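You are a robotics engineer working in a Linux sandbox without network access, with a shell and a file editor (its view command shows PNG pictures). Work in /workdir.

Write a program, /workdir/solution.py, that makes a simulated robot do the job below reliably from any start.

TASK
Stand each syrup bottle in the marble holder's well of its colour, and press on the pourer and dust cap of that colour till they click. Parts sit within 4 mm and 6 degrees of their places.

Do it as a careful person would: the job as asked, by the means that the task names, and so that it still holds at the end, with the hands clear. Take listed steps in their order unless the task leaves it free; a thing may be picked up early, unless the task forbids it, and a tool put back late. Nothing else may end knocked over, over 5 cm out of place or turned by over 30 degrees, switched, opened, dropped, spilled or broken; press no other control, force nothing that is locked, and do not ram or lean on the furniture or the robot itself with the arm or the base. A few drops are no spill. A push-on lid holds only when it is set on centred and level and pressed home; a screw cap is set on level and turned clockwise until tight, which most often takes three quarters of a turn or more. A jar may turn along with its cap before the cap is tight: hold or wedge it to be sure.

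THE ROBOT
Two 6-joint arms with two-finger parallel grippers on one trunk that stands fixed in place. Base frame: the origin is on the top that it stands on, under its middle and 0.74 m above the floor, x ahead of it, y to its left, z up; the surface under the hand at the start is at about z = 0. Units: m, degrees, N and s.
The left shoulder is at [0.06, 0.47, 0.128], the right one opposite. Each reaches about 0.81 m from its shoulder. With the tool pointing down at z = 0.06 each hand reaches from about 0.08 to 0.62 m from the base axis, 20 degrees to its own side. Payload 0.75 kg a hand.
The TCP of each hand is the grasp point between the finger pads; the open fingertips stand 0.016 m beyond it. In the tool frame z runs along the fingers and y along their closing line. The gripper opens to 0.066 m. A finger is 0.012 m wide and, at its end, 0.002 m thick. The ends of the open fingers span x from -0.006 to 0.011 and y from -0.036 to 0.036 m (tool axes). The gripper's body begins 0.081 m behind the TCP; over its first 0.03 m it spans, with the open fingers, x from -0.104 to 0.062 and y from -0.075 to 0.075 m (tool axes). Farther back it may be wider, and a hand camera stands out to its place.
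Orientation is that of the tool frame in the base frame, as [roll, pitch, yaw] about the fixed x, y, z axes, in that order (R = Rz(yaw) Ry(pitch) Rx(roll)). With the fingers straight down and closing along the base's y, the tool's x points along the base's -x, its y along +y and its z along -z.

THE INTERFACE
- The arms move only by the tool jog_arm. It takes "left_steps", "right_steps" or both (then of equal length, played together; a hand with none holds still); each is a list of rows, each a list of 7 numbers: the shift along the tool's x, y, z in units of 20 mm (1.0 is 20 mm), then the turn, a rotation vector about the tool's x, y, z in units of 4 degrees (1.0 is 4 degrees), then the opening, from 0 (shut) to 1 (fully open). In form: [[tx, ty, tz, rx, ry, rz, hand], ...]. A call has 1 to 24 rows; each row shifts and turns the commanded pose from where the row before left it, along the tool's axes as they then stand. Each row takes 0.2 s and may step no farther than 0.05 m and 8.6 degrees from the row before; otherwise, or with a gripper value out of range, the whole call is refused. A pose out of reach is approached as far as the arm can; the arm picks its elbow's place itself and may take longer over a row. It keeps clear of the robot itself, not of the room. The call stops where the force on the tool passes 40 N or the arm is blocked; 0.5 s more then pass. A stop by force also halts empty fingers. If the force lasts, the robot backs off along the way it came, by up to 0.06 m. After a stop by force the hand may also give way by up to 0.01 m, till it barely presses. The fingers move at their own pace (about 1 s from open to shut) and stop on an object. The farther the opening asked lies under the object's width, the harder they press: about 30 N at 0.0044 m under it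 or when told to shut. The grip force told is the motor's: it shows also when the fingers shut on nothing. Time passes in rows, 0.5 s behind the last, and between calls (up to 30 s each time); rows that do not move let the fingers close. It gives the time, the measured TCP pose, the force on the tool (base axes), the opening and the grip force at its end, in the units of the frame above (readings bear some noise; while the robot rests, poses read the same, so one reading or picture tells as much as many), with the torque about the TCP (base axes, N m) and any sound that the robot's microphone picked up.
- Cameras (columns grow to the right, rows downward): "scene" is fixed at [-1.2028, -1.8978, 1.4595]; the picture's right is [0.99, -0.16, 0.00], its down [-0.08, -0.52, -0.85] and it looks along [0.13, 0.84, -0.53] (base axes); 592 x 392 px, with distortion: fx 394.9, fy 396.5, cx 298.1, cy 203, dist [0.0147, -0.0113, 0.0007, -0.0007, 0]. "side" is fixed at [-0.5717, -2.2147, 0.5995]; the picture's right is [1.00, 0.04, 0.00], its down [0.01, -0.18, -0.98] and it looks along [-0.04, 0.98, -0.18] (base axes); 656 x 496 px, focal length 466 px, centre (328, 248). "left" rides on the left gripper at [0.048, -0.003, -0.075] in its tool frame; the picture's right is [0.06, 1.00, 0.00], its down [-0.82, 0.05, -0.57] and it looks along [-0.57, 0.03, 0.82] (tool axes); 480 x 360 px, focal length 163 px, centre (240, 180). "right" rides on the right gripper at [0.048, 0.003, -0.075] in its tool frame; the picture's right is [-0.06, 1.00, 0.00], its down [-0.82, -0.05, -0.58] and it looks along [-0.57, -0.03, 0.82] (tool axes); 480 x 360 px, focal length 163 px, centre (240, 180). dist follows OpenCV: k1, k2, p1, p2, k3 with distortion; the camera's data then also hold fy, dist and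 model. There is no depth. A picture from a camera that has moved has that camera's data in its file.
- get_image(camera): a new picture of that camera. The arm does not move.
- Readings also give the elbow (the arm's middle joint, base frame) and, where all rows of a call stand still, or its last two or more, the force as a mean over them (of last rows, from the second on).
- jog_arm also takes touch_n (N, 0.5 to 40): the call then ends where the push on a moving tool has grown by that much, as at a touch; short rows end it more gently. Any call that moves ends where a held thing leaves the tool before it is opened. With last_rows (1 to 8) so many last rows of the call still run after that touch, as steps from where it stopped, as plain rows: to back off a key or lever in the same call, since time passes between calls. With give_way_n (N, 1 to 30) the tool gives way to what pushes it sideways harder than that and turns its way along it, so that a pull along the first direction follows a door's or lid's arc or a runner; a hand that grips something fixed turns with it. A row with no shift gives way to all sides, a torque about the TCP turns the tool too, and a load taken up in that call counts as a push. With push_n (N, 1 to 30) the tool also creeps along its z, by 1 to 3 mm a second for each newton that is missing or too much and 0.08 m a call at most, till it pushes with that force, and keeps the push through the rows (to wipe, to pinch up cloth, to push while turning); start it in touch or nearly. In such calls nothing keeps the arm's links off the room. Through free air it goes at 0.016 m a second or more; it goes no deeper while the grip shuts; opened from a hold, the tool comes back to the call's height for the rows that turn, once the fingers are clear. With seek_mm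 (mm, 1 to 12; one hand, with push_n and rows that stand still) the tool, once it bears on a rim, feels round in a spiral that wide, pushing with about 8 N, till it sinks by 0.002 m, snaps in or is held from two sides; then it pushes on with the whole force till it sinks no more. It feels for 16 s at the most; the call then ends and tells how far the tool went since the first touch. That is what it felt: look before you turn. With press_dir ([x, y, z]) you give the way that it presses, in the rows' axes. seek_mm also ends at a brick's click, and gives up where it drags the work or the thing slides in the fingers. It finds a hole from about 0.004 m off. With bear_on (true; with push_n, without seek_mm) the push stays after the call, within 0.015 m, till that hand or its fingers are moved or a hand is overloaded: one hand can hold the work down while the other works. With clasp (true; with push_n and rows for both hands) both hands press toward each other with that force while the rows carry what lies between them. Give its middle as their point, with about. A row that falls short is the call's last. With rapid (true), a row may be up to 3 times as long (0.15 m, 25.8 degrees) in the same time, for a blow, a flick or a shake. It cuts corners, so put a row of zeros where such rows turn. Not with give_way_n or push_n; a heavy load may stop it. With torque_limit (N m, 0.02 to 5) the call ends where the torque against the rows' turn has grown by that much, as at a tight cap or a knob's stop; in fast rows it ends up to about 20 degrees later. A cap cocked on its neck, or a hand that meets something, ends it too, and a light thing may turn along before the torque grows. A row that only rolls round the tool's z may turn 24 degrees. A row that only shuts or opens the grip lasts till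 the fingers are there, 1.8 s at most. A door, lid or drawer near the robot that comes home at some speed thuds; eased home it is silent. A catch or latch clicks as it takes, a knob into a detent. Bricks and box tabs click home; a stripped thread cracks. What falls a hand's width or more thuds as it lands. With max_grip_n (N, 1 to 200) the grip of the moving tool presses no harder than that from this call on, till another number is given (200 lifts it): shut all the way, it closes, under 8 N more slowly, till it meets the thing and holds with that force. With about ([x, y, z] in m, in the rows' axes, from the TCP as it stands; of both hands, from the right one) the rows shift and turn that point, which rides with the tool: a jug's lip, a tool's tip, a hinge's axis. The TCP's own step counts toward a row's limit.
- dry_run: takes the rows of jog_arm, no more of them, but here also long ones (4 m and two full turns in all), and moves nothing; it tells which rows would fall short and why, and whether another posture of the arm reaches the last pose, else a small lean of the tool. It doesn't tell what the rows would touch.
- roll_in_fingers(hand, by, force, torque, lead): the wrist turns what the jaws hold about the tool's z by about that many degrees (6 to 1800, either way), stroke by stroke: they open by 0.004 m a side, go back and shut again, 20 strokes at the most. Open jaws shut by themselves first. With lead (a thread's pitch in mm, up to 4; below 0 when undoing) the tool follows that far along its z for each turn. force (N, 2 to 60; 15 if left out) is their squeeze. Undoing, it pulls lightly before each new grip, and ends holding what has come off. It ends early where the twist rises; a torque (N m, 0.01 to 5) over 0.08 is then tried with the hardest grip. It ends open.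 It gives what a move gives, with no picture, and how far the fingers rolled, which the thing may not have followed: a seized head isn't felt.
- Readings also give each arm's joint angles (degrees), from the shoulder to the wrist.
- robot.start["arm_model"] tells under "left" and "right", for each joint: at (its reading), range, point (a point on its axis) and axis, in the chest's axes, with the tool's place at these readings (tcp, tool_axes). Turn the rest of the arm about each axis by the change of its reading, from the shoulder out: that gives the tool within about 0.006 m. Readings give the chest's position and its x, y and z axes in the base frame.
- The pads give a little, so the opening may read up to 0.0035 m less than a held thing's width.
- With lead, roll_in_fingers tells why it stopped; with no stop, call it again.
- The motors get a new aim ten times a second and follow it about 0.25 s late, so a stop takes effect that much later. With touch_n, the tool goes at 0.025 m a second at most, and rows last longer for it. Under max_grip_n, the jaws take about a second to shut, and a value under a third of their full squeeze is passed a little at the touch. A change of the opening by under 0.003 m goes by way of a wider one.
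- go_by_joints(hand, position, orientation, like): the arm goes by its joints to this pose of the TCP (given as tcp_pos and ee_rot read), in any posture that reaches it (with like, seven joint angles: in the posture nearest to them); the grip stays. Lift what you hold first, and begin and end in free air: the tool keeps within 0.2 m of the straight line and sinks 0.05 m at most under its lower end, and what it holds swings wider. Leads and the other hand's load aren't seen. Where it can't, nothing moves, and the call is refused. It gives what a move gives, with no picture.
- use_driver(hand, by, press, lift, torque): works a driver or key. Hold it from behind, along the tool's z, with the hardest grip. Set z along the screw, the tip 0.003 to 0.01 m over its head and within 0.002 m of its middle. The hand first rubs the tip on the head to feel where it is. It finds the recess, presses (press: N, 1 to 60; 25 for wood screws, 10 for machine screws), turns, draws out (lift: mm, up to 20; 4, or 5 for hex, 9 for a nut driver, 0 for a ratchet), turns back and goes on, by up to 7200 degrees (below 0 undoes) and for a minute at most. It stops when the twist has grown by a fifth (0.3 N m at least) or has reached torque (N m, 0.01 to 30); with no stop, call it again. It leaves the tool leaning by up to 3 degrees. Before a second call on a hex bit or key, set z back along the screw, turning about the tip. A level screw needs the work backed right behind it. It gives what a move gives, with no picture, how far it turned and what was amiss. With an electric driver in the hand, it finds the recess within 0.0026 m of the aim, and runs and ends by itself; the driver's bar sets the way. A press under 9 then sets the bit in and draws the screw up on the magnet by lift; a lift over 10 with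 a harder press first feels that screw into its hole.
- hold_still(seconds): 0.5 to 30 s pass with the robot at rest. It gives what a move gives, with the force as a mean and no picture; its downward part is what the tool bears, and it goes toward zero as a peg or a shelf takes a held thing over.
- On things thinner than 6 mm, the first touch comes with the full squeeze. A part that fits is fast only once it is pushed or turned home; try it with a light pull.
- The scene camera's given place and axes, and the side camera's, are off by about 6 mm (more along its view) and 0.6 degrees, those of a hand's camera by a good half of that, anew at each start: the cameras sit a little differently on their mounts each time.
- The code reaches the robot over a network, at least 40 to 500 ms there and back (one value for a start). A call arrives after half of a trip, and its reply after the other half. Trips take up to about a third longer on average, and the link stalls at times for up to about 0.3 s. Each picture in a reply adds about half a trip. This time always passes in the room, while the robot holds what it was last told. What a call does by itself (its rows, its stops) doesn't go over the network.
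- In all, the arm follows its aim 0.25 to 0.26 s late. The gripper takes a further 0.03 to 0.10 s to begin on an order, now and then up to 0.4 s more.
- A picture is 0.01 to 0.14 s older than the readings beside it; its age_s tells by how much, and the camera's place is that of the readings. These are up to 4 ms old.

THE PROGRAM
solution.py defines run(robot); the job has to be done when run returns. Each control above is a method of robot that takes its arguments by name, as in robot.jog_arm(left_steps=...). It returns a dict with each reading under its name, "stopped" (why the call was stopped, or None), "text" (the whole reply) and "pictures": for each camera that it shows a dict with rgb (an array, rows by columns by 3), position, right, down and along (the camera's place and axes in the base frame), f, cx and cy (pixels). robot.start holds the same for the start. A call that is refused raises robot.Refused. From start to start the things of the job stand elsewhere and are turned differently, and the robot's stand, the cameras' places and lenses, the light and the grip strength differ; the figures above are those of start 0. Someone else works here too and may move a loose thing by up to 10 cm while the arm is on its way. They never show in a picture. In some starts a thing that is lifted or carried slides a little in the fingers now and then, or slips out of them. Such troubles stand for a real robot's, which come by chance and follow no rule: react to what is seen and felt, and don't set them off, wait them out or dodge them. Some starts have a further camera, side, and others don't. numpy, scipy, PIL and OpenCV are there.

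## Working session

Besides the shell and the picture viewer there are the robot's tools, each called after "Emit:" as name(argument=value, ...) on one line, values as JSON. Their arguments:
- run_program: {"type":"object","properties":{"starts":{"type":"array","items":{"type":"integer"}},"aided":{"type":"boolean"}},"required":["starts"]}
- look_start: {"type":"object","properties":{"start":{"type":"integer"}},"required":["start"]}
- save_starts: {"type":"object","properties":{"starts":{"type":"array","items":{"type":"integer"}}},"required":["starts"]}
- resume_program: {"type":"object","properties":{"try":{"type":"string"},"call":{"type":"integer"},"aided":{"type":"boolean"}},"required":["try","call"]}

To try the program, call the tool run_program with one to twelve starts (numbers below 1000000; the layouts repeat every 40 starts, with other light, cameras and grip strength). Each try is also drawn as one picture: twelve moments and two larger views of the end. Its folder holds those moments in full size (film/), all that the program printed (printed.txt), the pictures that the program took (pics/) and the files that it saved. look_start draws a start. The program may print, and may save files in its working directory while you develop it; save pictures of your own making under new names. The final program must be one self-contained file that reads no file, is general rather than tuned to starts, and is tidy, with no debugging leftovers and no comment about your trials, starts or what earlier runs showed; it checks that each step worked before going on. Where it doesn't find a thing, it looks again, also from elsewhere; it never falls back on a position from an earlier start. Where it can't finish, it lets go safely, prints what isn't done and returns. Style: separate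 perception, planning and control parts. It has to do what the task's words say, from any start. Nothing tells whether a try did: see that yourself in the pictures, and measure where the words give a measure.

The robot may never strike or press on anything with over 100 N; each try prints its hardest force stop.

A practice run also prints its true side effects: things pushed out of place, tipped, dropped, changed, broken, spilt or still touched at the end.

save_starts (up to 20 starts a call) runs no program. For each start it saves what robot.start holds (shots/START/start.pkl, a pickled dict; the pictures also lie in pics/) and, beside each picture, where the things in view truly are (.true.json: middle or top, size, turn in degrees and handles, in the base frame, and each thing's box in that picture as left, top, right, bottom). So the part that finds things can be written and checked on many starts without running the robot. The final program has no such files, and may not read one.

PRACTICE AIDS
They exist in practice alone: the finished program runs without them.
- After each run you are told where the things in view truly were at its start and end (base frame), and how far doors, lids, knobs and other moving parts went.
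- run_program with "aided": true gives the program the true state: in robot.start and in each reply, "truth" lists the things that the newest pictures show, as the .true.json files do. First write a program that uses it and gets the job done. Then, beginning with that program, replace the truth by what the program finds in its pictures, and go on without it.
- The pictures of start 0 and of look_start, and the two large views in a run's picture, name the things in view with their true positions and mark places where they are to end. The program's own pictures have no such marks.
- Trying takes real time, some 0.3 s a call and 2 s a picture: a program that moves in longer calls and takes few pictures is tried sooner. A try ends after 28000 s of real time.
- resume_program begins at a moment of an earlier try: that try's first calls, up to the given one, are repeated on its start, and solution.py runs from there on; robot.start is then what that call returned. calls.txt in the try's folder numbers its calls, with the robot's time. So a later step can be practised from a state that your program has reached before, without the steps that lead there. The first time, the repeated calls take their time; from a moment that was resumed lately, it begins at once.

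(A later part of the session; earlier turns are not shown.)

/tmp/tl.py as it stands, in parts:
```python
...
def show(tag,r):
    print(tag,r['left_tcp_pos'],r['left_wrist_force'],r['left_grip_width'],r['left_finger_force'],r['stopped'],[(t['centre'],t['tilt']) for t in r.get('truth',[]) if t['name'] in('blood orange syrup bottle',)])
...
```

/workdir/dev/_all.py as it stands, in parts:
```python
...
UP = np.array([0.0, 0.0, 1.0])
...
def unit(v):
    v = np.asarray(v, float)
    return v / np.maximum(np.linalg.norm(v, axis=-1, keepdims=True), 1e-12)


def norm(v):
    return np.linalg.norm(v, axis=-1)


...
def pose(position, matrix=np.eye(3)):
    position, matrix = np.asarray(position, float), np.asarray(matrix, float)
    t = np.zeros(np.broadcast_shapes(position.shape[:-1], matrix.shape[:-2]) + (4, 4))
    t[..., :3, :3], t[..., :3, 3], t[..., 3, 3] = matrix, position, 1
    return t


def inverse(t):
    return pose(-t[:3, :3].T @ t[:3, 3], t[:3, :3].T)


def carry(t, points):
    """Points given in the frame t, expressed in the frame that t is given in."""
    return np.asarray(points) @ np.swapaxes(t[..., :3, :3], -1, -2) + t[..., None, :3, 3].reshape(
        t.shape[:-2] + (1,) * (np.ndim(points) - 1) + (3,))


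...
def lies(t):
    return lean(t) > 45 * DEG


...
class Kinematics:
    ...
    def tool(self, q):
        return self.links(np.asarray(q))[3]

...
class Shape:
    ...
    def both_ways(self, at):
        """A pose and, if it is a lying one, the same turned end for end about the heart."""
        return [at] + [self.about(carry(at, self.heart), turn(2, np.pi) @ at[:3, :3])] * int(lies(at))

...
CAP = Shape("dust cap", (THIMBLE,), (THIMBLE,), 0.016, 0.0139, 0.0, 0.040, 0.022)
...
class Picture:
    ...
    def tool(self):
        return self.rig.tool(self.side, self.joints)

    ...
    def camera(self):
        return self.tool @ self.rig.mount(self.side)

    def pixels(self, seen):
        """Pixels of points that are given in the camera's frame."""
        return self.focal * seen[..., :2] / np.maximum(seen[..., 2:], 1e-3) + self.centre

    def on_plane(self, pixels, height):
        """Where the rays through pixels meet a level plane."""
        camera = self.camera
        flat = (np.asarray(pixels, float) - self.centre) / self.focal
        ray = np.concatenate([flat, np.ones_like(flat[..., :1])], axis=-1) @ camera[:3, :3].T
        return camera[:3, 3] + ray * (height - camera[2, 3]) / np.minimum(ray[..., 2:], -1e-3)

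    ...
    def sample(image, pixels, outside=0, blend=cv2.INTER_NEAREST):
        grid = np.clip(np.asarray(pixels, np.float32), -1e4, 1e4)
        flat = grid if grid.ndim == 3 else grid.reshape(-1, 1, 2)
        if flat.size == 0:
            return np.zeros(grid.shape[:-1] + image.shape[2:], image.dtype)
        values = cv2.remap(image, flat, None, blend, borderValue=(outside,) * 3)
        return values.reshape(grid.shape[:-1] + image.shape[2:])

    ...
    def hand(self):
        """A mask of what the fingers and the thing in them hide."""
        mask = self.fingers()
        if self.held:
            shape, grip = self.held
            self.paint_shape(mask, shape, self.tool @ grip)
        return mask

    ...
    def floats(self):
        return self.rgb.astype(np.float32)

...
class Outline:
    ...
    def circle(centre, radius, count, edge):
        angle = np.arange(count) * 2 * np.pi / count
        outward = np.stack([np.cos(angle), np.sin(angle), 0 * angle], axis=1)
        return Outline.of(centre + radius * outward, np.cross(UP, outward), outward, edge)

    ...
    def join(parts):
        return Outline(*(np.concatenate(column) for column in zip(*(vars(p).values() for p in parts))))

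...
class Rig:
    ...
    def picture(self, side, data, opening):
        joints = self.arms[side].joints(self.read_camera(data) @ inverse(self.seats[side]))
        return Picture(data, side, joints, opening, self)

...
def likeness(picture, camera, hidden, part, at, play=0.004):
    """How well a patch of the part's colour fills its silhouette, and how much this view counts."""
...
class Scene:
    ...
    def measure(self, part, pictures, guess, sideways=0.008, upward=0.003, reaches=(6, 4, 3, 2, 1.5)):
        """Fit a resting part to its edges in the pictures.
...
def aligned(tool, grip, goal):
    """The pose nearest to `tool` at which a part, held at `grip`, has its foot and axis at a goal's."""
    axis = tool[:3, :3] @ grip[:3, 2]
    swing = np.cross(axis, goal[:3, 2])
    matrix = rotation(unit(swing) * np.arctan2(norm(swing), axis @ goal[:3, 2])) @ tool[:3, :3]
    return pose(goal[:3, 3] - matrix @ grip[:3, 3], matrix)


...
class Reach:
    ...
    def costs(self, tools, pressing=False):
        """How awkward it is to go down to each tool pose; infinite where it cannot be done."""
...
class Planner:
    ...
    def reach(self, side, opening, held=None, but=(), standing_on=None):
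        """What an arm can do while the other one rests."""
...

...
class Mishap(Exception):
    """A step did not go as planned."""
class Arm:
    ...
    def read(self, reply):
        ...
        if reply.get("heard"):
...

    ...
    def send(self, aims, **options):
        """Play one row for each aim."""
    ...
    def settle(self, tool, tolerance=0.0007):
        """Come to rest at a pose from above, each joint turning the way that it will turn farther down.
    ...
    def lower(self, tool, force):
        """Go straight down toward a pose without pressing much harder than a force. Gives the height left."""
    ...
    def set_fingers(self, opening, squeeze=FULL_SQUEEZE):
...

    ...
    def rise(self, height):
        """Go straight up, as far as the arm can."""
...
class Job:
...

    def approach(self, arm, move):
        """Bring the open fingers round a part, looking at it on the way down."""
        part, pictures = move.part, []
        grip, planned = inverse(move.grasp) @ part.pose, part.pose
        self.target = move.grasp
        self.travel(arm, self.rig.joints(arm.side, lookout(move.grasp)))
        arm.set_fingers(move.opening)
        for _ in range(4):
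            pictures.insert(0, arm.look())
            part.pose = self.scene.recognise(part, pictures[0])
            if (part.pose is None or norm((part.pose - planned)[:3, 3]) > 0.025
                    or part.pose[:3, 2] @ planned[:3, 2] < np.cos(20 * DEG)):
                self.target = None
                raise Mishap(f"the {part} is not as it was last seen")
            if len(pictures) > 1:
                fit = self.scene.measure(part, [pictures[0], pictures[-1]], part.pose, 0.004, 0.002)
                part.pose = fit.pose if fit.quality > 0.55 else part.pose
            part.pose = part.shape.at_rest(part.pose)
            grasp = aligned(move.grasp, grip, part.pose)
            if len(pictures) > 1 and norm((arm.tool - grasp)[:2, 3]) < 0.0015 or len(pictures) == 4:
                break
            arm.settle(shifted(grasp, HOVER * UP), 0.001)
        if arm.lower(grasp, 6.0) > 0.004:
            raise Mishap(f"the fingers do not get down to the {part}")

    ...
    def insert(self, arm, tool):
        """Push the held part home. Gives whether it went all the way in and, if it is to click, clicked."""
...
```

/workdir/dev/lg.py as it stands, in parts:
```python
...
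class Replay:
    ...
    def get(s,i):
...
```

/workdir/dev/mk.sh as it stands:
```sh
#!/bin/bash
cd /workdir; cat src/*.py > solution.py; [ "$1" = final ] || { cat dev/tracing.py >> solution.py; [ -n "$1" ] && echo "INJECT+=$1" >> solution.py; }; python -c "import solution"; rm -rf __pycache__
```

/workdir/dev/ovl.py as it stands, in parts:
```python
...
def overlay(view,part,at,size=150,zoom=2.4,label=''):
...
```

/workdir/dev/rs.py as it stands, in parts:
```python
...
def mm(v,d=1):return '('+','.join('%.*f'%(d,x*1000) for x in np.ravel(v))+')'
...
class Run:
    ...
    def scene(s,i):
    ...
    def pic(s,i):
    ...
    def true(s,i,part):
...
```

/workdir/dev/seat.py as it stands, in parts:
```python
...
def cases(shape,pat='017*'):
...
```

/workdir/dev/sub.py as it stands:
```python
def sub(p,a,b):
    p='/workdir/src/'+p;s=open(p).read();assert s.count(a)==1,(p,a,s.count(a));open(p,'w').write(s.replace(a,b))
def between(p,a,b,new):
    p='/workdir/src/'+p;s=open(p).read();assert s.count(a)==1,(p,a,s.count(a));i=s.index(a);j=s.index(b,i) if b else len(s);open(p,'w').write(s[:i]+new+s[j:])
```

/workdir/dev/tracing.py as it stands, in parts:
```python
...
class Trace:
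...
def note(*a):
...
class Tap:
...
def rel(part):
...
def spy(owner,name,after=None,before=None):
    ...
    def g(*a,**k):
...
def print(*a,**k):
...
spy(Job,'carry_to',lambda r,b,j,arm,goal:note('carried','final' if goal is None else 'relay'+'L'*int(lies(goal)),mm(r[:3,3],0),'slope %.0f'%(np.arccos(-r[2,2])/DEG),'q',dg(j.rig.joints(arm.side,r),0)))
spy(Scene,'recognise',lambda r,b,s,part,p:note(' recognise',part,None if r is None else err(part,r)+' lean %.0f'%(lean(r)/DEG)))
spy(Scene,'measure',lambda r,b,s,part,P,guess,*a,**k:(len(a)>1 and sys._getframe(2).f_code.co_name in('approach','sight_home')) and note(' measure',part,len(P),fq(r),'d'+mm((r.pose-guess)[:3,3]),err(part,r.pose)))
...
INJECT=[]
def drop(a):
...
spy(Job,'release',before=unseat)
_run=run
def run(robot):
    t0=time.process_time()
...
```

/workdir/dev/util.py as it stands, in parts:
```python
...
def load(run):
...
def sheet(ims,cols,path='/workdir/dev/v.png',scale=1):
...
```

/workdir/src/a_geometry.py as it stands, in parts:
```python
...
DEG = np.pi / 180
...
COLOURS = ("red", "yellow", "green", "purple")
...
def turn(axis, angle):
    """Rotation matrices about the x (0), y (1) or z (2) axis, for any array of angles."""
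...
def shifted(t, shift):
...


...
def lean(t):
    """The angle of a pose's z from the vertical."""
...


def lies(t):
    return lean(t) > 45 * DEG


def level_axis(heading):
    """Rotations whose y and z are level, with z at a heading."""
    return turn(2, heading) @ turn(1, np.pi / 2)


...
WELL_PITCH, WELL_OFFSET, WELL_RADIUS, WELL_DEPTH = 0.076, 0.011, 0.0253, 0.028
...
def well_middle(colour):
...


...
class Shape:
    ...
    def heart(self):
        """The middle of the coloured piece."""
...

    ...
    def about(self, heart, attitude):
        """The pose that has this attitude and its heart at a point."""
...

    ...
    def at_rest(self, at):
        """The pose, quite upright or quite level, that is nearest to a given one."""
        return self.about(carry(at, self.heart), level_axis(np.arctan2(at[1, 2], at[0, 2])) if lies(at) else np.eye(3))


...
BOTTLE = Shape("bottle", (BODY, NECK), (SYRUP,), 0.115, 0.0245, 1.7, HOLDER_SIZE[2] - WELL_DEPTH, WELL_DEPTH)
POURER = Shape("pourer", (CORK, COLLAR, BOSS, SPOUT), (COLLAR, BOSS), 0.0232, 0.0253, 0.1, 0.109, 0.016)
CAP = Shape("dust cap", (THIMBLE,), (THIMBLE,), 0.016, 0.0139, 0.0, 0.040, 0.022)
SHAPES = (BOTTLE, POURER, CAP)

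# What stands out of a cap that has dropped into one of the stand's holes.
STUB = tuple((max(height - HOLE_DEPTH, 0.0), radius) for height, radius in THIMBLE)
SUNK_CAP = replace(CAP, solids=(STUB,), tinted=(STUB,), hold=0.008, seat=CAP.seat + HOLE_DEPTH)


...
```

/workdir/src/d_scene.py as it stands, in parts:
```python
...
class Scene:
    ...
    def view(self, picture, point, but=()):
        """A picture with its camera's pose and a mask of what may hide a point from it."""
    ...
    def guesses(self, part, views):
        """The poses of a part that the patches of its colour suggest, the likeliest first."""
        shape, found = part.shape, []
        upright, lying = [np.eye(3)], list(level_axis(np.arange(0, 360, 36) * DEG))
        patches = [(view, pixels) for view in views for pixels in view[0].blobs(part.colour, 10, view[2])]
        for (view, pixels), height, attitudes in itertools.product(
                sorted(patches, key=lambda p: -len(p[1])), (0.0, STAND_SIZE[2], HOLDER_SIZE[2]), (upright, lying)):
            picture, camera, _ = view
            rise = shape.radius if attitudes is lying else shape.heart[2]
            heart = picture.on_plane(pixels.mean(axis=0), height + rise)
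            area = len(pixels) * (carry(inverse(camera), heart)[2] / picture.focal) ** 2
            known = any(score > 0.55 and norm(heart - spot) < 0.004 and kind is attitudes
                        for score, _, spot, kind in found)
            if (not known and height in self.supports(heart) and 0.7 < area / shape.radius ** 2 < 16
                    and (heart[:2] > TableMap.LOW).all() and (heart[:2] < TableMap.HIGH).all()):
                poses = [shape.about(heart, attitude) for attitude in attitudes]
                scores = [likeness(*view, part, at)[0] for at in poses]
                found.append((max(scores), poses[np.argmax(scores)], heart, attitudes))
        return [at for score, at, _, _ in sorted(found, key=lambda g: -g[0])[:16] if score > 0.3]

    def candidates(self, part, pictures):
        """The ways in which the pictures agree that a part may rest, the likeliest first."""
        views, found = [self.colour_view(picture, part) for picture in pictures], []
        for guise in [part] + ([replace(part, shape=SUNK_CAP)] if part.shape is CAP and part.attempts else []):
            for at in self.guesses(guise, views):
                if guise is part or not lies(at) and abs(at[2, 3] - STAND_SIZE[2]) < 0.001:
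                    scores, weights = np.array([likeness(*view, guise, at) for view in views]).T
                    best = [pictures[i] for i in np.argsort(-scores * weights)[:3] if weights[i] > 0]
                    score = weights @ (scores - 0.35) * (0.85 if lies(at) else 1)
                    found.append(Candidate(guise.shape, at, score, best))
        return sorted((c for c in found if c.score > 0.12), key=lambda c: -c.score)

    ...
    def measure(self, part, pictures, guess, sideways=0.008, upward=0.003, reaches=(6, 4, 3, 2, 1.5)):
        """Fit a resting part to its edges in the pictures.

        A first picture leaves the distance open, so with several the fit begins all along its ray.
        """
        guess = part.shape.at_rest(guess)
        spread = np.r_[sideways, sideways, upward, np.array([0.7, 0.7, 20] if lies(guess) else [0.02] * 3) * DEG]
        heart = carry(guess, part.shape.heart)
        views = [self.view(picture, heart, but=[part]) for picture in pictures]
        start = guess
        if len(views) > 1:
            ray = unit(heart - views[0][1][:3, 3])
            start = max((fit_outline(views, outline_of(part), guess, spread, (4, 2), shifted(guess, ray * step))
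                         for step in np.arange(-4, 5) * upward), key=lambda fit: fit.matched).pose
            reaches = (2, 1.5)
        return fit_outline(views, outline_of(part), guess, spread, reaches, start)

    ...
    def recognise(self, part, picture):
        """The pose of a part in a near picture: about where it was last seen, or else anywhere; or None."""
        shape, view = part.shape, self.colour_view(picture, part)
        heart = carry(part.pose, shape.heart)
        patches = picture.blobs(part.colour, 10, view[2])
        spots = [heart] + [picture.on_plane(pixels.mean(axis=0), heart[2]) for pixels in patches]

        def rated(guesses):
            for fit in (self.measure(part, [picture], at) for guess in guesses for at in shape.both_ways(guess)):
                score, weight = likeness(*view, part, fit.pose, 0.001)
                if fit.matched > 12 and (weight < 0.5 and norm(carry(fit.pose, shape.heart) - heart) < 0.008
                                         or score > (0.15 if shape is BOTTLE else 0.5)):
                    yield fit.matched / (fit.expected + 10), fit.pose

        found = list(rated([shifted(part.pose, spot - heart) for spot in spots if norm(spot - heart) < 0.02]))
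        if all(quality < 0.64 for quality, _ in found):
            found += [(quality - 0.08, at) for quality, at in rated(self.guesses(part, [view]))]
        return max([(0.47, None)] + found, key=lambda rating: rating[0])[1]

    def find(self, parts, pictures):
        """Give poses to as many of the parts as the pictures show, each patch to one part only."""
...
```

View /workdir/dev/v.png

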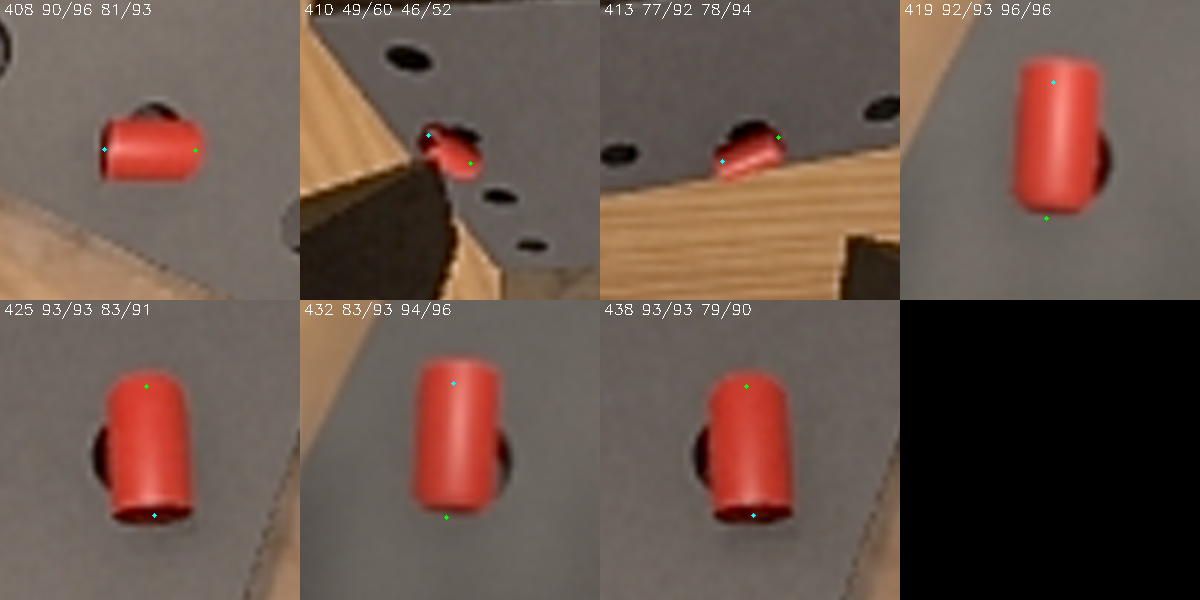

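```bash
cd /workdir && ls runs | sed 's/_start.*//' | uniq -c | tr '\n' ' '; echo; grep -l "dust cap.* L$" runs/*/notes.txt; grep -h "dust cap.*\] 90$\|dust cap.*\] 8[0-9]$" runs/*/notes.txt | head -30; ls shots | wc -l; python - <<'EOF'
import json,glob
c=0
for f in glob.glob('/workdir/shots/*/pics/*.true.json'):
    d=json.load(open(f))
    T=d if isinstance(d,list) else d.get('things',d)
    for t in T:
        if isinstance(t,dict) and t.get('tilt',0)>30 and 'scene' in f: print(f.split('/')[3],t['name'],t['tilt'])
EOF
```

```text
      1 002       1 004       1 005       3 006       1 007       1 008       1 009       1 010       1 011       6 012       2 013      12 014       8 015       4 016      12 017      10 018      10 019       1 020       1 021       4 022       1 023       6 024      12 025 
runs/016_start16/notes.txt
runs/016_start28/notes.txt
runs/017_start64/notes.txt
runs/025_start90/notes.txt
642 1125s TRUTH moved red dust cap [-0.12, 0.099, -0.178] [-0.043, 0.11, -0.732] 89
542 1152s TRUTH moved purple dust cap [0.288, -0.552, 0.04] [0.296, -0.475, 0.034] 89
403 735s TRUTH moved red dust cap [0.339, -0.272, 0.04] [0.334, -0.192, 0.034] 90
40
13 red pourer 90
29 yellow pourer 90
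7 purple pourer 90
31 green pourer 90
20 red pourer 90
28 green pourer 90
```

```bash
cd /workdir && for r in 016_start16 016_start28 017_start64; do echo "# $r"; grep "dust cap.* L$\|TRUTH.*dust cap" runs/$r/notes.txt | cut -c1-150; done; grep -h "TRUTH moved" runs/*/notes.txt | grep -v "bottle" | cut -c1-140 | head -50
```

```text
# 016_start16
508 1010s == take red dust cap right at (430,-420,40) slope 48 cost 7 L
# 016_start28
561 1192s == take yellow dust cap right at (237,-118,46) slope 40 cost 6 L
# 017_start64
542 1152s TRUTH moved purple dust cap [0.288, -0.552, 0.04] [0.296, -0.475, 0.034] 89
547 1165s == take purple dust cap right at (286,-468,46) slope 40 cost 5 L
470 789s TRUTH moved red dust cap [0.284, -0.278, 0.04] [0.286, -0.341, 0.04] 0
265 479s TRUTH moved green pourer [0.158, -0.085, 0.031] [0.17, -0.043, 0.014] 90
418 727s TRUTH moved red dust cap [0.109, -0.092, 0.016] [0.108, -0.098, 0.014] 0
502 985s TRUTH moved red dust cap [0.145, -0.001, 0.019] [0.145, -0.007, 0.014] 0
546 956s TRUTH moved red dust cap [0.133, -0.002, 0.018] [0.133, -0.007, 0.014] 0
613 1076s TRUTH moved red dust cap [0.191, 0.084, 0.021] [0.188, 0.089, 0.014] 0
641 1123s TRUTH moved red dust cap [0.113, 0.079, 0.129] [-0.12, 0.099, -0.178] 129
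642 1125s TRUTH moved red dust cap [-0.12, 0.099, -0.178] [-0.043, 0.11, -0.732] 89
388 654s TRUTH moved purple pourer [0.295, -0.065, 0.155] [0.3, -0.058, 0.154] 0
521 864s TRUTH moved red pourer [0.257, 0.166, 0.154] [0.255, 0.16, 0.155] 2
522 866s TRUTH moved red pourer [0.255, 0.16, 0.155] [0.257, 0.166, 0.154] 0
320 582s TRUTH moved red pourer [0.301, -0.129, 0.029] [0.311, -0.102, 0.014] 90
584 987s TRUTH moved green pourer [0.168, -0.117, 0.155] [0.171, -0.109, 0.154] 0
484 965s TRUTH moved red dust cap [0.146, -0.005, 0.014] [0.132, -0.091, 0.014] 0
664 1297s TRUTH moved red pourer [0.454, -0.446, 0.013] [0.46, -0.44, 0.014] 90
320 595s TRUTH moved green pourer [0.451, -0.539, 0.013] [0.439, -0.538, 0.013] 90
397 785s TRUTH moved purple dust cap [0.346, -0.405, 0.04] [0.35, -0.382, 0.021] 0
414 847s TRUTH moved green dust cap [0.33, -0.13, 0.04] [0.303, -0.071, 0.04] 0
542 1152s TRUTH moved purple dust cap [0.288, -0.552, 0.04] [0.296, -0.475, 0.034] 89
386 669s TRUTH moved yellow dust cap [0.292, -0.292, 0.04] [0.309, -0.374, 0.04] 0
367 596s TRUTH moved green dust cap [0.216, -0.234, 0.04] [0.253, -0.287, 0.04] 0
468 880s TRUTH moved red dust cap [0.328, -0.28, 0.04] [0.342, -0.222, 0.04] 0
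373 668s TRUTH moved yellow dust cap [0.311, -0.321, 0.04] [0.254, -0.3, 0.04] 0
479 971s TRUTH moved red pourer [0.162, 0.045, 0.155] [0.153, 0.048, 0.156] 5
479 971s TRUTH moved red dust cap [0.162, 0.045, 0.177] [0.151, 0.049, 0.178] 5
480 973s TRUTH moved red pourer [0.153, 0.048, 0.156] [0.142, 0.053, 0.182] 0
480 973s TRUTH moved red dust cap [0.151, 0.049, 0.178] [0.142, 0.053, 0.205] 0
314 646s TRUTH moved purple pourer [0.336, -0.076, 0.155] [0.335, -0.077, 0.197] 0
315 648s TRUTH moved purple pourer [0.335, -0.077, 0.197] [0.308, -0.076, 0.189] 1
316 650s TRUTH moved purple pourer [0.308, -0.076, 0.189] [0.307, -0.078, 0.182] 1
379 810s TRUTH moved purple pourer [0.176, -0.185, 0.155] [0.176, -0.183, 0.197] 1
380 812s TRUTH moved purple pourer [0.176, -0.183, 0.197] [0.15, -0.179, 0.197] 1
381 814s TRUTH moved purple pourer [0.15, -0.179, 0.197] [0.148, -0.184, 0.185] 2
497 958s TRUTH moved purple pourer [0.333, -0.033, 0.154] [0.332, -0.032, 0.196] 1
498 960s TRUTH moved purple pourer [0.332, -0.032, 0.196] [0.307, -0.03, 0.186] 0
385 772s TRUTH moved purple pourer [0.336, -0.076, 0.155] [0.335, -0.076, 0.198] 1
386 774s TRUTH moved purple pourer [0.335, -0.076, 0.198] [0.309, -0.074, 0.19] 2
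387 776s TRUTH moved purple pourer [0.309, -0.074, 0.19] [0.307, -0.077, 0.183] 2
441 873s TRUTH moved purple pourer [0.301, -0.078, 0.182] [0.3, -0.079, 0.193] 5
441 873s TRUTH moved purple dust cap [0.301, -0.078, 0.205] [0.299, -0.081, 0.216] 5
443 876s TRUTH moved purple pourer [0.3, -0.079, 0.193] [0.333, -0.08, 0.255] 1
443 876s TRUTH moved purple dust cap [0.299, -0.081, 0.216] [0.334, -0.08, 0.278] 1
445 880s TRUTH moved purple pourer [0.333, -0.08, 0.255] [0.335, -0.078, 0.193] 1
445 880s TRUTH moved purple dust cap [0.334, -0.08, 0.278] [0.335, -0.078, 0.216] 1
450 890s TRUTH moved purple pourer [0.335, -0.078, 0.193] [0.335, -0.078, 0.183] 1
450 890s TRUTH moved purple dust cap [0.336, -0.078, 0.216] [0.335, -0.078, 0.206] 1
451 892s TRUTH moved purple pourer [0.335, -0.078, 0.183] [0.334, -0.078, 0.173] 1
451 892s TRUTH moved purple dust cap [0.335, -0.078, 0.206] [0.335, -0.078, 0.195] 1
452 893s TRUTH moved purple pourer [0.334, -0.078, 0.173] [0.335, -0.077, 0.163] 0
452 893s TRUTH moved purple dust cap [0.335, -0.078, 0.195] [0.335, -0.077, 0.186] 0
```

```bash
cd /workdir/dev && cat > /tmp/a.py <<'EOF'
import sys; sys.path.insert(0,'/workdir/dev')
from rs import *
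out=[];cases=[]
for name,pn,lo,hi in (('016_start16','red dust cap',0,530),('016_start28','yellow dust cap',0,580),('017_start64','purple dust cap',541,570),('025_start90','red dust cap',403,590)):
    R=Run(name)
    S_=[x for x in R.S if x['poses'][pn] is not None and lies(x['poses'][pn]) and x['i']<=hi and x['by']=='approach']
    at=(S_[-1] if name!='025_start90' else R.by[419])['poses'][pn]
    n=0
    for x in R.S:
        i=x['i']
        if not lo<=i<=hi or x['part']==pn:continue
        S,P=R.scene(i);part=P[pn];t,tilt=R.true(i,part)
        if t is None or tilt<80 or norm(t-carry(at,CAP.heart))>.012:continue
        p=R.pic(i);seen=carry(inverse(p.camera),carry(at,CAP.heart));c=p.pixels(seen)
        if seen[2]<.03 or seen[2]>.3 or (abs(c-p.centre)>p.centre-10).any() or p.sample(p.hand(),c[None])[0]:continue
        if n>=12:break
        n+=1
        z=4;h=19
        M=np.array([[z,0,-(c[0]-h)*z],[0,z,-(c[1]-h)*z]]);a=cv2.warpAffine(bgr(p,1.3),M,(2*h*z,2*h*z),flags=cv2.INTER_CUBIC)
        txt=[]
        fs=[S.measure(part,[p],w) for w in CAP.both_ways(at)]
        txt=['%d/%d'%(f.matched,f.expected) for f in fs]
        q=p.pixels(carry(inverse(p.camera),fs[0].pose[:3,3]))@M[:,:2].T+M[:,2];cv2.circle(a,tuple(q.astype(int)),1,(255,255,0),-1)
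        cv2.putText(a,' '.join(txt),(3,14),0,.45,(255,255,255));cv2.putText(a,'%d %.2f'%(i,unit(p.camera[:3,3]-at[:3,3])@-at[:3,2]),(3,148),0,.45,(255,255,255));out.append(a)
        cases.append((name,i,pn,at))
sheet(out,8);pickle.dump(cases,open('/workdir/dev/lying.pkl','wb'))
EOF
OMP_NUM_THREADS=1 python /tmp/a.py
```

```text
(no output)
```

View /workdir/dev/v.png

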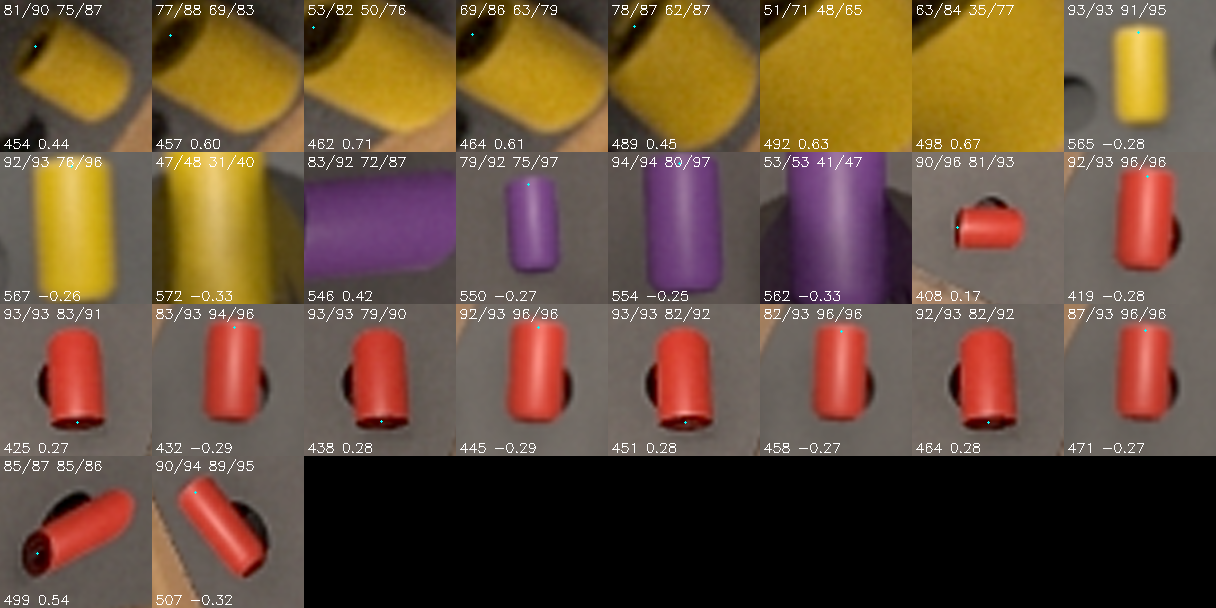

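```bash
cd /workdir/dev && cat > /tmp/a.py <<'EOF'
import sys; sys.path.insert(0,'/workdir/dev')
from rs import *
cases=pickle.load(open('/workdir/dev/lying.pkl','rb'));RR={}
for name,i,pn,at in cases:
    R=RR.get(name) or RR.setdefault(name,Run(name))
    S,P=R.scene(i);part=P[pn];p=R.pic(i);txt=[]
    for w in CAP.both_ways(at):
        f=S.measure(part,[p],w);rel=inverse(p.camera)@f.pose;eye=inverse(rel)[:3,3]
        end=0. if eye[2]<CAP.height/2 else CAP.height
        beyond=max(-eye[2],eye[2]-CAP.height)
        px=CAP.radius*beyond/norm(eye)**2*p.focal
        lv=p.floats.max(axis=2)
        side=unit(np.cross(UP,eye))
        face=p.sample(lv,p.pixels(carry(rel,end*UP+np.outer([-.003,0,.003],side))),blend=cv2.INTER_LINEAR)
        wall=p.sample(lv,p.pixels(carry(rel,np.outer(np.linspace(.008,.019,5),UP)+unit(eye*[1,1,0])*CAP.radius)),blend=cv2.INTER_LINEAR)
        txt.append('%s px %.1f ratio %.2f'%('foot' if end==0 else 'top ',px,face.mean()/np.median(wall)))
    print(name,i,' | '.join(txt))
EOF
OMP_NUM_THREADS=1 python /tmp/a.py
```

```text
016_start28 454 foot px 2.8 ratio 0.18 | top  px 2.4 ratio 0.28
016_start28 457 foot px 5.4 ratio 0.14 | top  px 4.2 ratio 0.34
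016_start28 462 foot px 7.9 ratio 0.11 | top  px 5.6 ratio 0.33
016_start28 464 foot px 5.8 ratio 0.08 | top  px 4.5 ratio 0.30
016_start28 489 foot px 3.1 ratio 0.18 | top  px 2.7 ratio 0.41
016_start28 492 foot px 6.8 ratio 0.22 | top  px 5.0 ratio 0.59
016_start28 498 foot px 7.7 ratio 0.16 | top  px 5.5 ratio 0.10
016_start28 565 top  px 0.9 ratio 0.65 | foot px 1.0 ratio 0.74
016_start28 567 top  px 0.5 ratio 0.60 | foot px 0.6 ratio 0.69
016_start28 572 top  px 0.7 ratio 0.50 | foot px 0.8 ratio 0.60
017_start64 546 foot px 3.8 ratio 0.12 | top  px 3.1 ratio 0.27
017_start64 550 top  px 0.9 ratio 0.37 | foot px 0.9 ratio 0.42
017_start64 554 top  px 0.5 ratio 0.43 | foot px 0.6 ratio 0.43
017_start64 562 top  px 0.9 ratio 0.27 | foot px 1.1 ratio 0.27
025_start90 408 foot px 0.7 ratio 0.35 | top  px 0.6 ratio 0.31
025_start90 419 top  px 1.0 ratio 0.44 | foot px 1.1 ratio 0.73
025_start90 425 foot px 1.8 ratio 0.26 | top  px 1.6 ratio 0.24
025_start90 432 top  px 1.0 ratio 0.57 | foot px 1.1 ratio 0.73
025_start90 438 foot px 1.8 ratio 0.26 | top  px 1.6 ratio 0.21
025_start90 445 top  px 1.0 ratio 0.60 | foot px 1.1 ratio 0.74
025_start90 451 foot px 1.9 ratio 0.30 | top  px 1.7 ratio 0.28
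025_start90 458 top  px 0.9 ratio 0.55 | foot px 1.0 ratio 0.72
025_start90 464 foot px 1.9 ratio 0.25 | top  px 1.7 ratio 0.19
025_start90 471 top  px 0.9 ratio 0.56 | foot px 1.0 ratio 0.74
025_start90 499 foot px 1.7 ratio 0.15 | top  px 1.6 ratio 0.18
025_start90 507 top  px 0.9 ratio 0.29 | foot px 0.9 ratio 0.52
```

```bash
cd /workdir/dev && cat > /tmp/a.py <<'EOF'
import sys; sys.path.insert(0,'/workdir/dev')
from rs import *
R=Run('025_start86')
for i in range(76,112):
    for t in R.L[i][2].get('truth',[]):
        if t['name'].startswith('blood'):print(i,R.L[i][0],R.L[i][2]['t'],t['centre'],t['tilt'])
show(R.L,[i for i in range(77,109) if R.L[i][0]=='get_image' and (i<92 or i>106)],crop=(0,360,0,480),scale=.8,cols=3)
EOF
OMP_NUM_THREADS=1 python /tmp/a.py
```

```text
76 jog_arm 180.2 [0.305, 0.206, 0.089] 0Traceback (most recent call last):
  File "/tmp/a.py", line 6, in <module>
    if t['name'].startswith('blood'):print(i,R.L[i][0],R.L[i][2]['t'],t['centre'],t['tilt'])
                                                       ~~~~~~~~~^^^^^
KeyError: 't'
```

View /workdir/dev/v.png

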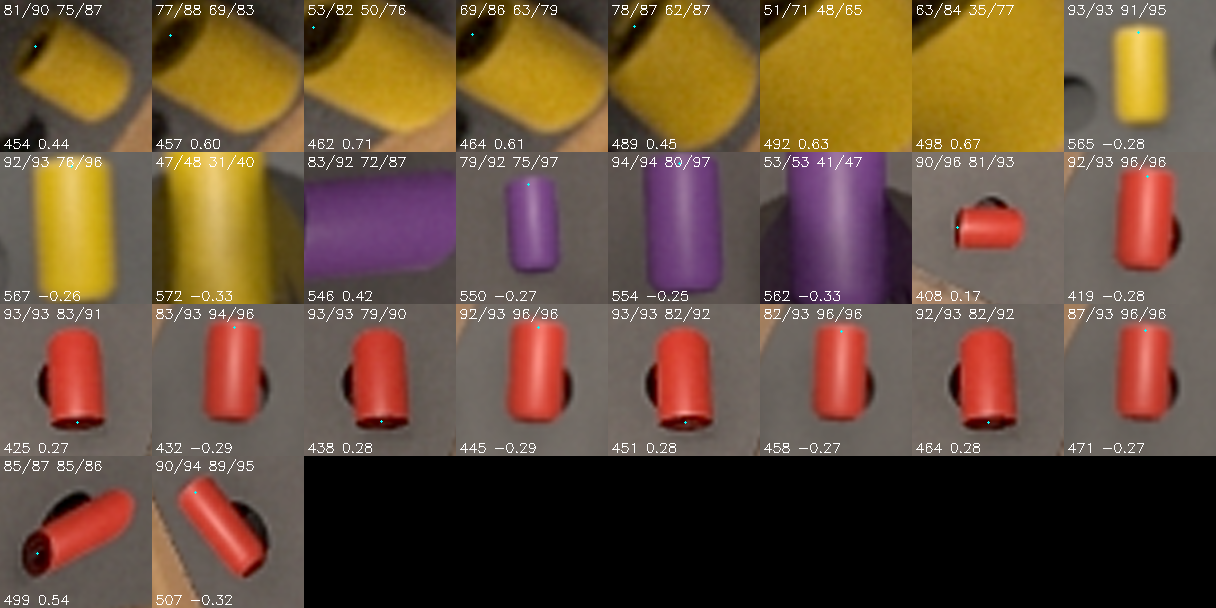

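```bash
cd /workdir/dev && sed -i "s/R.L\[i\]\[2\]\['t'\]/R.L[i][2].get('t')/" /tmp/a.py && OMP_NUM_THREADS=1 python /tmp/a.py
```

```text
76 jog_arm 180.2 [0.305, 0.206, 0.089] 0
77 get_image None [0.305, 0.206, 0.089] 0
78 jog_arm 182.0 [0.307, 0.206, 0.12] 0
79 jog_arm 184.1 [0.222, 0.213, 0.088] 16
80 get_image None [0.222, 0.213, 0.088] 16
81 jog_arm 185.7 [0.222, 0.213, 0.088] 16
82 jog_arm 186.6 [0.222, 0.213, 0.088] 16
83 jog_arm 188.5 [0.222, 0.213, 0.088] 16
84 jog_arm 190.2 [0.222, 0.213, 0.088] 16
85 get_image None [0.222, 0.213, 0.088] 16
86 jog_arm 195.7 [0.222, 0.213, 0.088] 16
87 get_image None [0.222, 0.213, 0.088] 16
88 jog_arm 201.6 [0.222, 0.213, 0.088] 16
89 jog_arm 206.5 [0.222, 0.213, 0.088] 16
90 get_image None [0.222, 0.213, 0.088] 16
91 jog_arm 215.7 [0.222, 0.213, 0.088] 16
92 jog_arm 216.8 [0.222, 0.213, 0.088] 16
93 jog_arm 218.0 [0.222, 0.213, 0.088] 16
94 get_image None [0.222, 0.213, 0.088] 16
95 jog_arm 221.5 [0.222, 0.213, 0.088] 16
96 jog_arm 224.4 [0.222, 0.213, 0.088] 16
97 get_image None [0.222, 0.213, 0.088] 16
98 jog_arm 226.7 [0.222, 0.213, 0.088] 16
99 jog_arm 228.4 [0.222, 0.213, 0.088] 16
100 jog_arm 230.2 [0.222, 0.213, 0.088] 16
101 jog_arm 231.7 [0.222, 0.213, 0.088] 16
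102 jog_arm 233.0 [0.222, 0.213, 0.088] 16
103 get_image None [0.222, 0.213, 0.088] 16
104 jog_arm 235.3 [0.222, 0.213, 0.088] 16
105 get_image None [0.222, 0.213, 0.088] 16
106 jog_arm 237.5 [0.222, 0.213, 0.088] 16
107 jog_arm 241.5 [0.209, 0.215, 0.077] 0
108 get_image None [0.209, 0.215, 0.077] 0
109 jog_arm 244.8 [0.209, 0.215, 0.077] 0
110 jog_arm 247.7 [0.209, 0.215, 0.077] 0
111 jog_arm 250.7 [0.209, 0.215, 0.077] 0
```

View /workdir/dev/v.png

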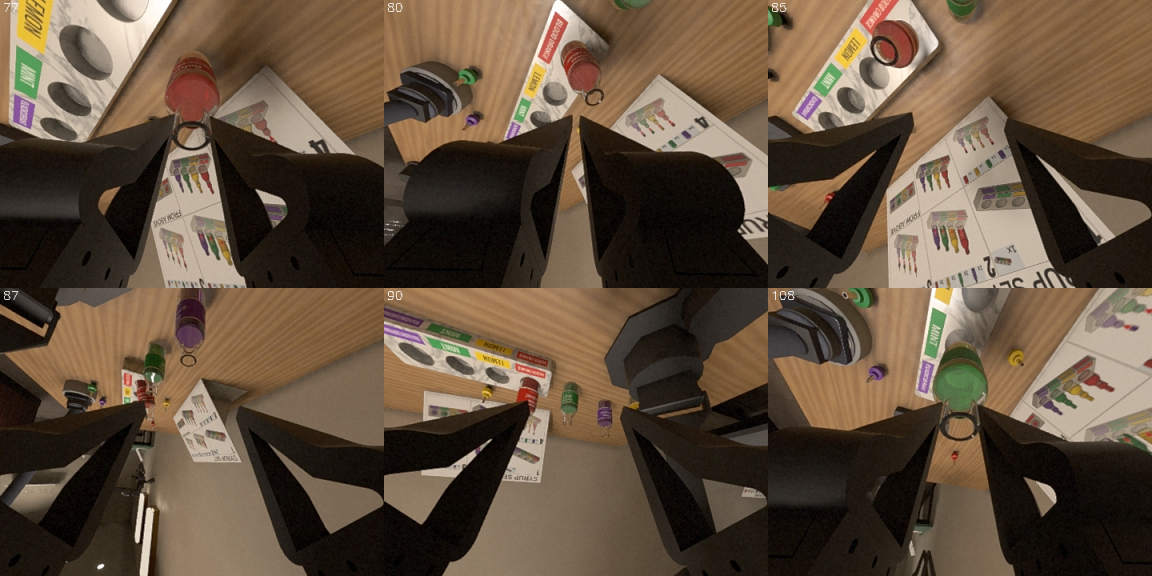

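```bash
cd /workdir && cat > /tmp/t2.py <<'EOF'
import sys; sys.path.insert(0,'/workdir/dev')
from sub import *
sub('a_geometry.py','''    return lean(t) > 45 * DEG

''','''    return lean(t) > 45 * DEG


def leans(t):
    return 7 * DEG < lean(t) <= 45 * DEG

''')
sub('a_geometry.py','''        """The pose, quite upright or quite level, that is nearest to a given one."""
        return self.about(''','''        """The pose, quite upright or quite level, that is nearest to a given one; but a bottle may stick leaning."""
        if self is BOTTLE and leans(at):
            return at
        return self.about(''')
sub('a_geometry.py','''SHAPES = (BOTTLE, POURER, CAP)
''','''SHAPES = (BOTTLE, POURER, CAP)

# The poses, from the middle of a well's mouth, of a bottle that has dropped right in or is wedged in the mouth.
LODGED = [pose(-WELL_DEPTH * UP)] + list(pose([0, 0, 0], turn(2, np.arange(0, 360, 30) * DEG))
                                         @ pose([-0.004, 0, -0.014], turn(1, 16 * DEG)))
''')
sub('d_scene.py','''        return [at for score, at, _, _ in sorted(found, key=lambda g: -g[0])[:16] if score > 0.3]
''','''        return [at for score, at, _, _ in sorted(found, key=lambda g: -g[0])[:16] if score > 0.3]

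    def lodgings(self, part):
        """The poses in which a bottle that has been carried may have come down in a well."""
        taken = [other.colour for other in self.parts if other.shape is BOTTLE and other.done]
        return [self.holder @ shifted(at, well_middle(colour)) for colour in COLOURS for at in LODGED
                if part.shape is BOTTLE and part.attempts and colour not in taken]
''')
sub('d_scene.py','''            for at in self.guesses(guise, views):
''','''            for at in self.guesses(guise, views) + self.lodgings(guise):
''')
sub('d_scene.py','''        spread = np.r_[sideways, sideways, upward, np.array([0.7, 0.7, 20] if lies(guess) else [0.02] * 3) * DEG]
''','''        turns = [0.7, 0.7, 20] if lies(guess) else [5, 5, 0.02] if leans(guess) else [0.02] * 3
        spread = np.r_[sideways, sideways, upward, np.array(turns) * DEG]
''')
sub('d_scene.py','''        def rated(guesses):
            for fit in (self.measure(part, [picture], at) for guess in guesses for at in shape.both_ways(guess)):
                score, weight = likeness(*view, part, fit.pose, 0.001)
                if fit.matched > 12 and (weight < 0.5 and norm(carry(fit.pose, shape.heart) - heart) < 0.008
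                                         or score > (0.15 if shape is BOTTLE else 0.5)):
                    yield fit.matched / (fit.expected + 10), fit.pose
''','''        def rated(guesses):
            for fit in (self.measure(part, [picture], at) for guess in guesses for at in shape.both_ways(guess)):
                score, weight = likeness(*view, part, fit.pose, 0.001)
                stayed = norm(carry(fit.pose, shape.heart) - heart) < 0.008
                flipped = shape is CAP and stayed and fit.pose[:3, 2] @ part.pose[:3, 2] < -0.7
                if fit.matched > 12 and (weight < 0.5 and stayed or score > (0.15 if shape is BOTTLE else 0.5)):
                    yield fit.matched / (fit.expected + 10) - flipped * reluctance, fit.pose
''')
sub('d_scene.py','''        spots = [heart] + [picture.on_plane(pixels.mean(axis=0), heart[2]) for pixels in patches]
''','''        spots = [heart] + [picture.on_plane(pixels.mean(axis=0), heart[2]) for pixels in patches]
        reluctance = np.interp(norm(view[1][:3, 3] - heart), [0.13, 0.17], [0.03, 0.2])  # from afar, ends look alike
''')
EOF
python /tmp/t2.py; cd dev; cat > /tmp/a.py <<'EOF'
import sys; sys.path.insert(0,'/workdir/dev')
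from rs import *
from ovl import overlay
R=Run('025_start86')
S,P=R.scene(90);part=P['red bottle'];part.attempts=1;pics=[R.pic(i) for i in (85,87,90)]
part.pose=None
for c in S.candidates(part,pics)[:6]:print('%.2f'%c.score,mm(carry(c.pose,UP*.0625)-R.off),'lean %.0f'%(lean(c.pose)/DEG),np.round(c.pose[:3,2],2))
S.find([part],pics);print(mm(carry(part.pose,UP*.0625)-R.off),lean(part.pose)/DEG,np.round(part.pose[:3,2],2))
at=part.pose
for i in (80,85,87,90):
    r=S.recognise(part,R.pic(i));print(i,r is not None and (mm(carry(r,UP*.0625)-R.off),lean(r)/DEG))
sheet([overlay(S.view(R.pic(i),carry(at,BOTTLE.heart),[part]),part,at)[0] for i in (80,85,87,90)],4)
R=Run('025_start90')
for i in (419,425,432,438,445,458,471):
    S,P=R.scene(i);part=P['red dust cap'];o=[]
    for w in CAP.both_ways(R.by[419]['poses']['red dust cap']):
        part.pose=w;r=S.recognise(part,R.pic(i));o.append(np.round(r[:2,2],1))
    print(i,o,norm(R.pic(i).camera[:3,3]-carry(w,CAP.heart)))
for name,pn,ii in(('016_start28','yellow dust cap',(565,567)),('017_start64','purple dust cap',(550,554))):
    R=Run(name)
    for i in ii:
        S,P=R.scene(i);part=P[pn];o=[]
        for w in CAP.both_ways(part.pose):
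            part.pose=w;r=S.recognise(part,R.pic(i));o.append(np.round(r[:2,2],1))
        print(i,o,norm(R.pic(i).camera[:3,3]-carry(w,CAP.heart)))
EOF
OMP_NUM_THREADS=1 python /tmp/a.py
```

```text
0.96 (222.3,214.0,88.1) lean 16 [ 0.28 -0.    0.96]
0.91 (220.6,220.6,88.1) lean 16 [0.24 0.14 0.96]
0.85 (220.5,207.4,88.1) lean 16 [ 0.24 -0.14  0.96]
0.71 (215.7,202.5,88.1) lean 16 [ 0.14 -0.24  0.96]
0.69 (215.7,225.4,88.1) lean 16 [0.14 0.24 0.96]
0.68 (209.1,214.0,76.5) lean 0 [0. 0. 1.]
(221.4,212.9,86.5) 16.0067530696347 [ 0.28 -0.01  0.96]
80 False
85 ('(218.4,208.6,87.8)', np.float64(19.30329086196884))
87 ('(222.8,212.2,86.2)', np.float64(16.599679409448306))
90 ('(223.3,212.5,84.6)', np.float64(16.08139781508298))
419 [array([-0.5,  0.9]), array([ 0.5, -0.9])] 0.19392912016584116
425 [array([-0.5,  0.9]), array([ 0.5, -0.9])] 0.1952797864561067
432 [array([-0.5,  0.9]), array([ 0.5, -0.9])] 0.1957732705889708
438 [array([-0.5,  0.9]), array([ 0.5, -0.9])] 0.19643580346777154
445 [array([-0.5,  0.9]), array([ 0.5, -0.9])] 0.19418265231145007
458 [array([-0.5,  0.9]), array([ 0.5, -0.9])] 0.20515318370146543
471 [array([-0.5,  0.9]), array([ 0.5, -0.9])] 0.20418383771626006
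565 [array([ 1. , -0.3]), array([-1. ,  0.3])] 0.19777169130616276
567 [array([ 1. , -0.3]), array([ 1. , -0.3])] 0.13244934553916932
550 [array([0.4, 0.9]), array([-0.4, -0.9])] 0.2019680815937486
554 [array([0.4, 0.9]), array([0.4, 0.9])] 0.13319539880387352
```

View /workdir/dev/v.png

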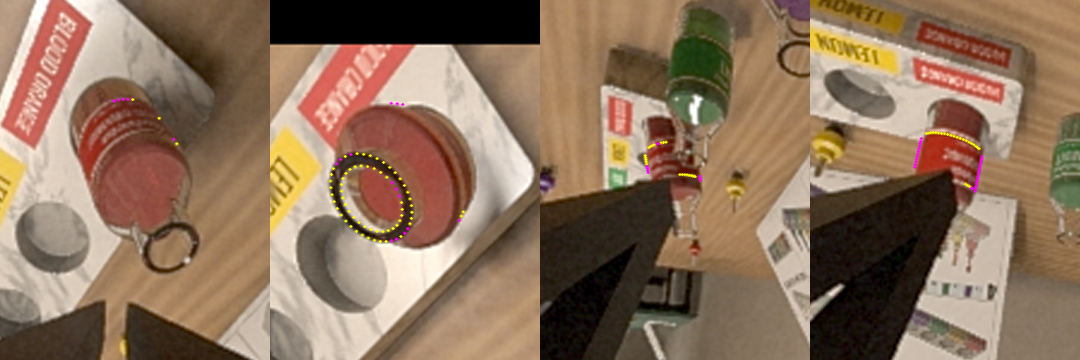

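```bash
cd /workdir && python - <<'EOF'
s=open('dev/tracing.py').read()
s=s.replace("_run=run\n","""def wedge(j,arm,tool):
    if ('wedge',arm.part.shape.name) in INJECT and Trace.start_key not in SKIP:
        rng=np.random.default_rng(Trace.calls);mid=carry(tool@arm.grip,[0,0,0])+UP*WELL_DEPTH
        for k in rng.permutation(12)+1:
            at=shifted(pose([0,0,0],turn(2,rng.uniform(0,.5)))@LODGED[k],mid+.004*UP);t=aligned(tool,arm.grip,at)
            if np.isfinite(j.planner.reach(arm.side,.05).costs(t[None])[0]):
                INJECT.remove(('wedge','bottle'));arm.settle(shifted(t,.025*UP));arm.lower(t,3.);arm.opening=.04;arm.send([arm.aim]);arm.rise(.04);note('INJECTED wedge',rel(arm.part));drop(arm);arm.set_fingers(0);raise Mishap('injected')
Trace.start_key=None;SKIP=[]
spy(Job,'insert',before=wedge)
_run=run
""")
open('dev/tracing.py','w').write(s)
EOF
dev/mk.sh "[('wedge','bottle'),('wedge','bottle'),('wedge','bottle')]"
```

```text
(no output)
```

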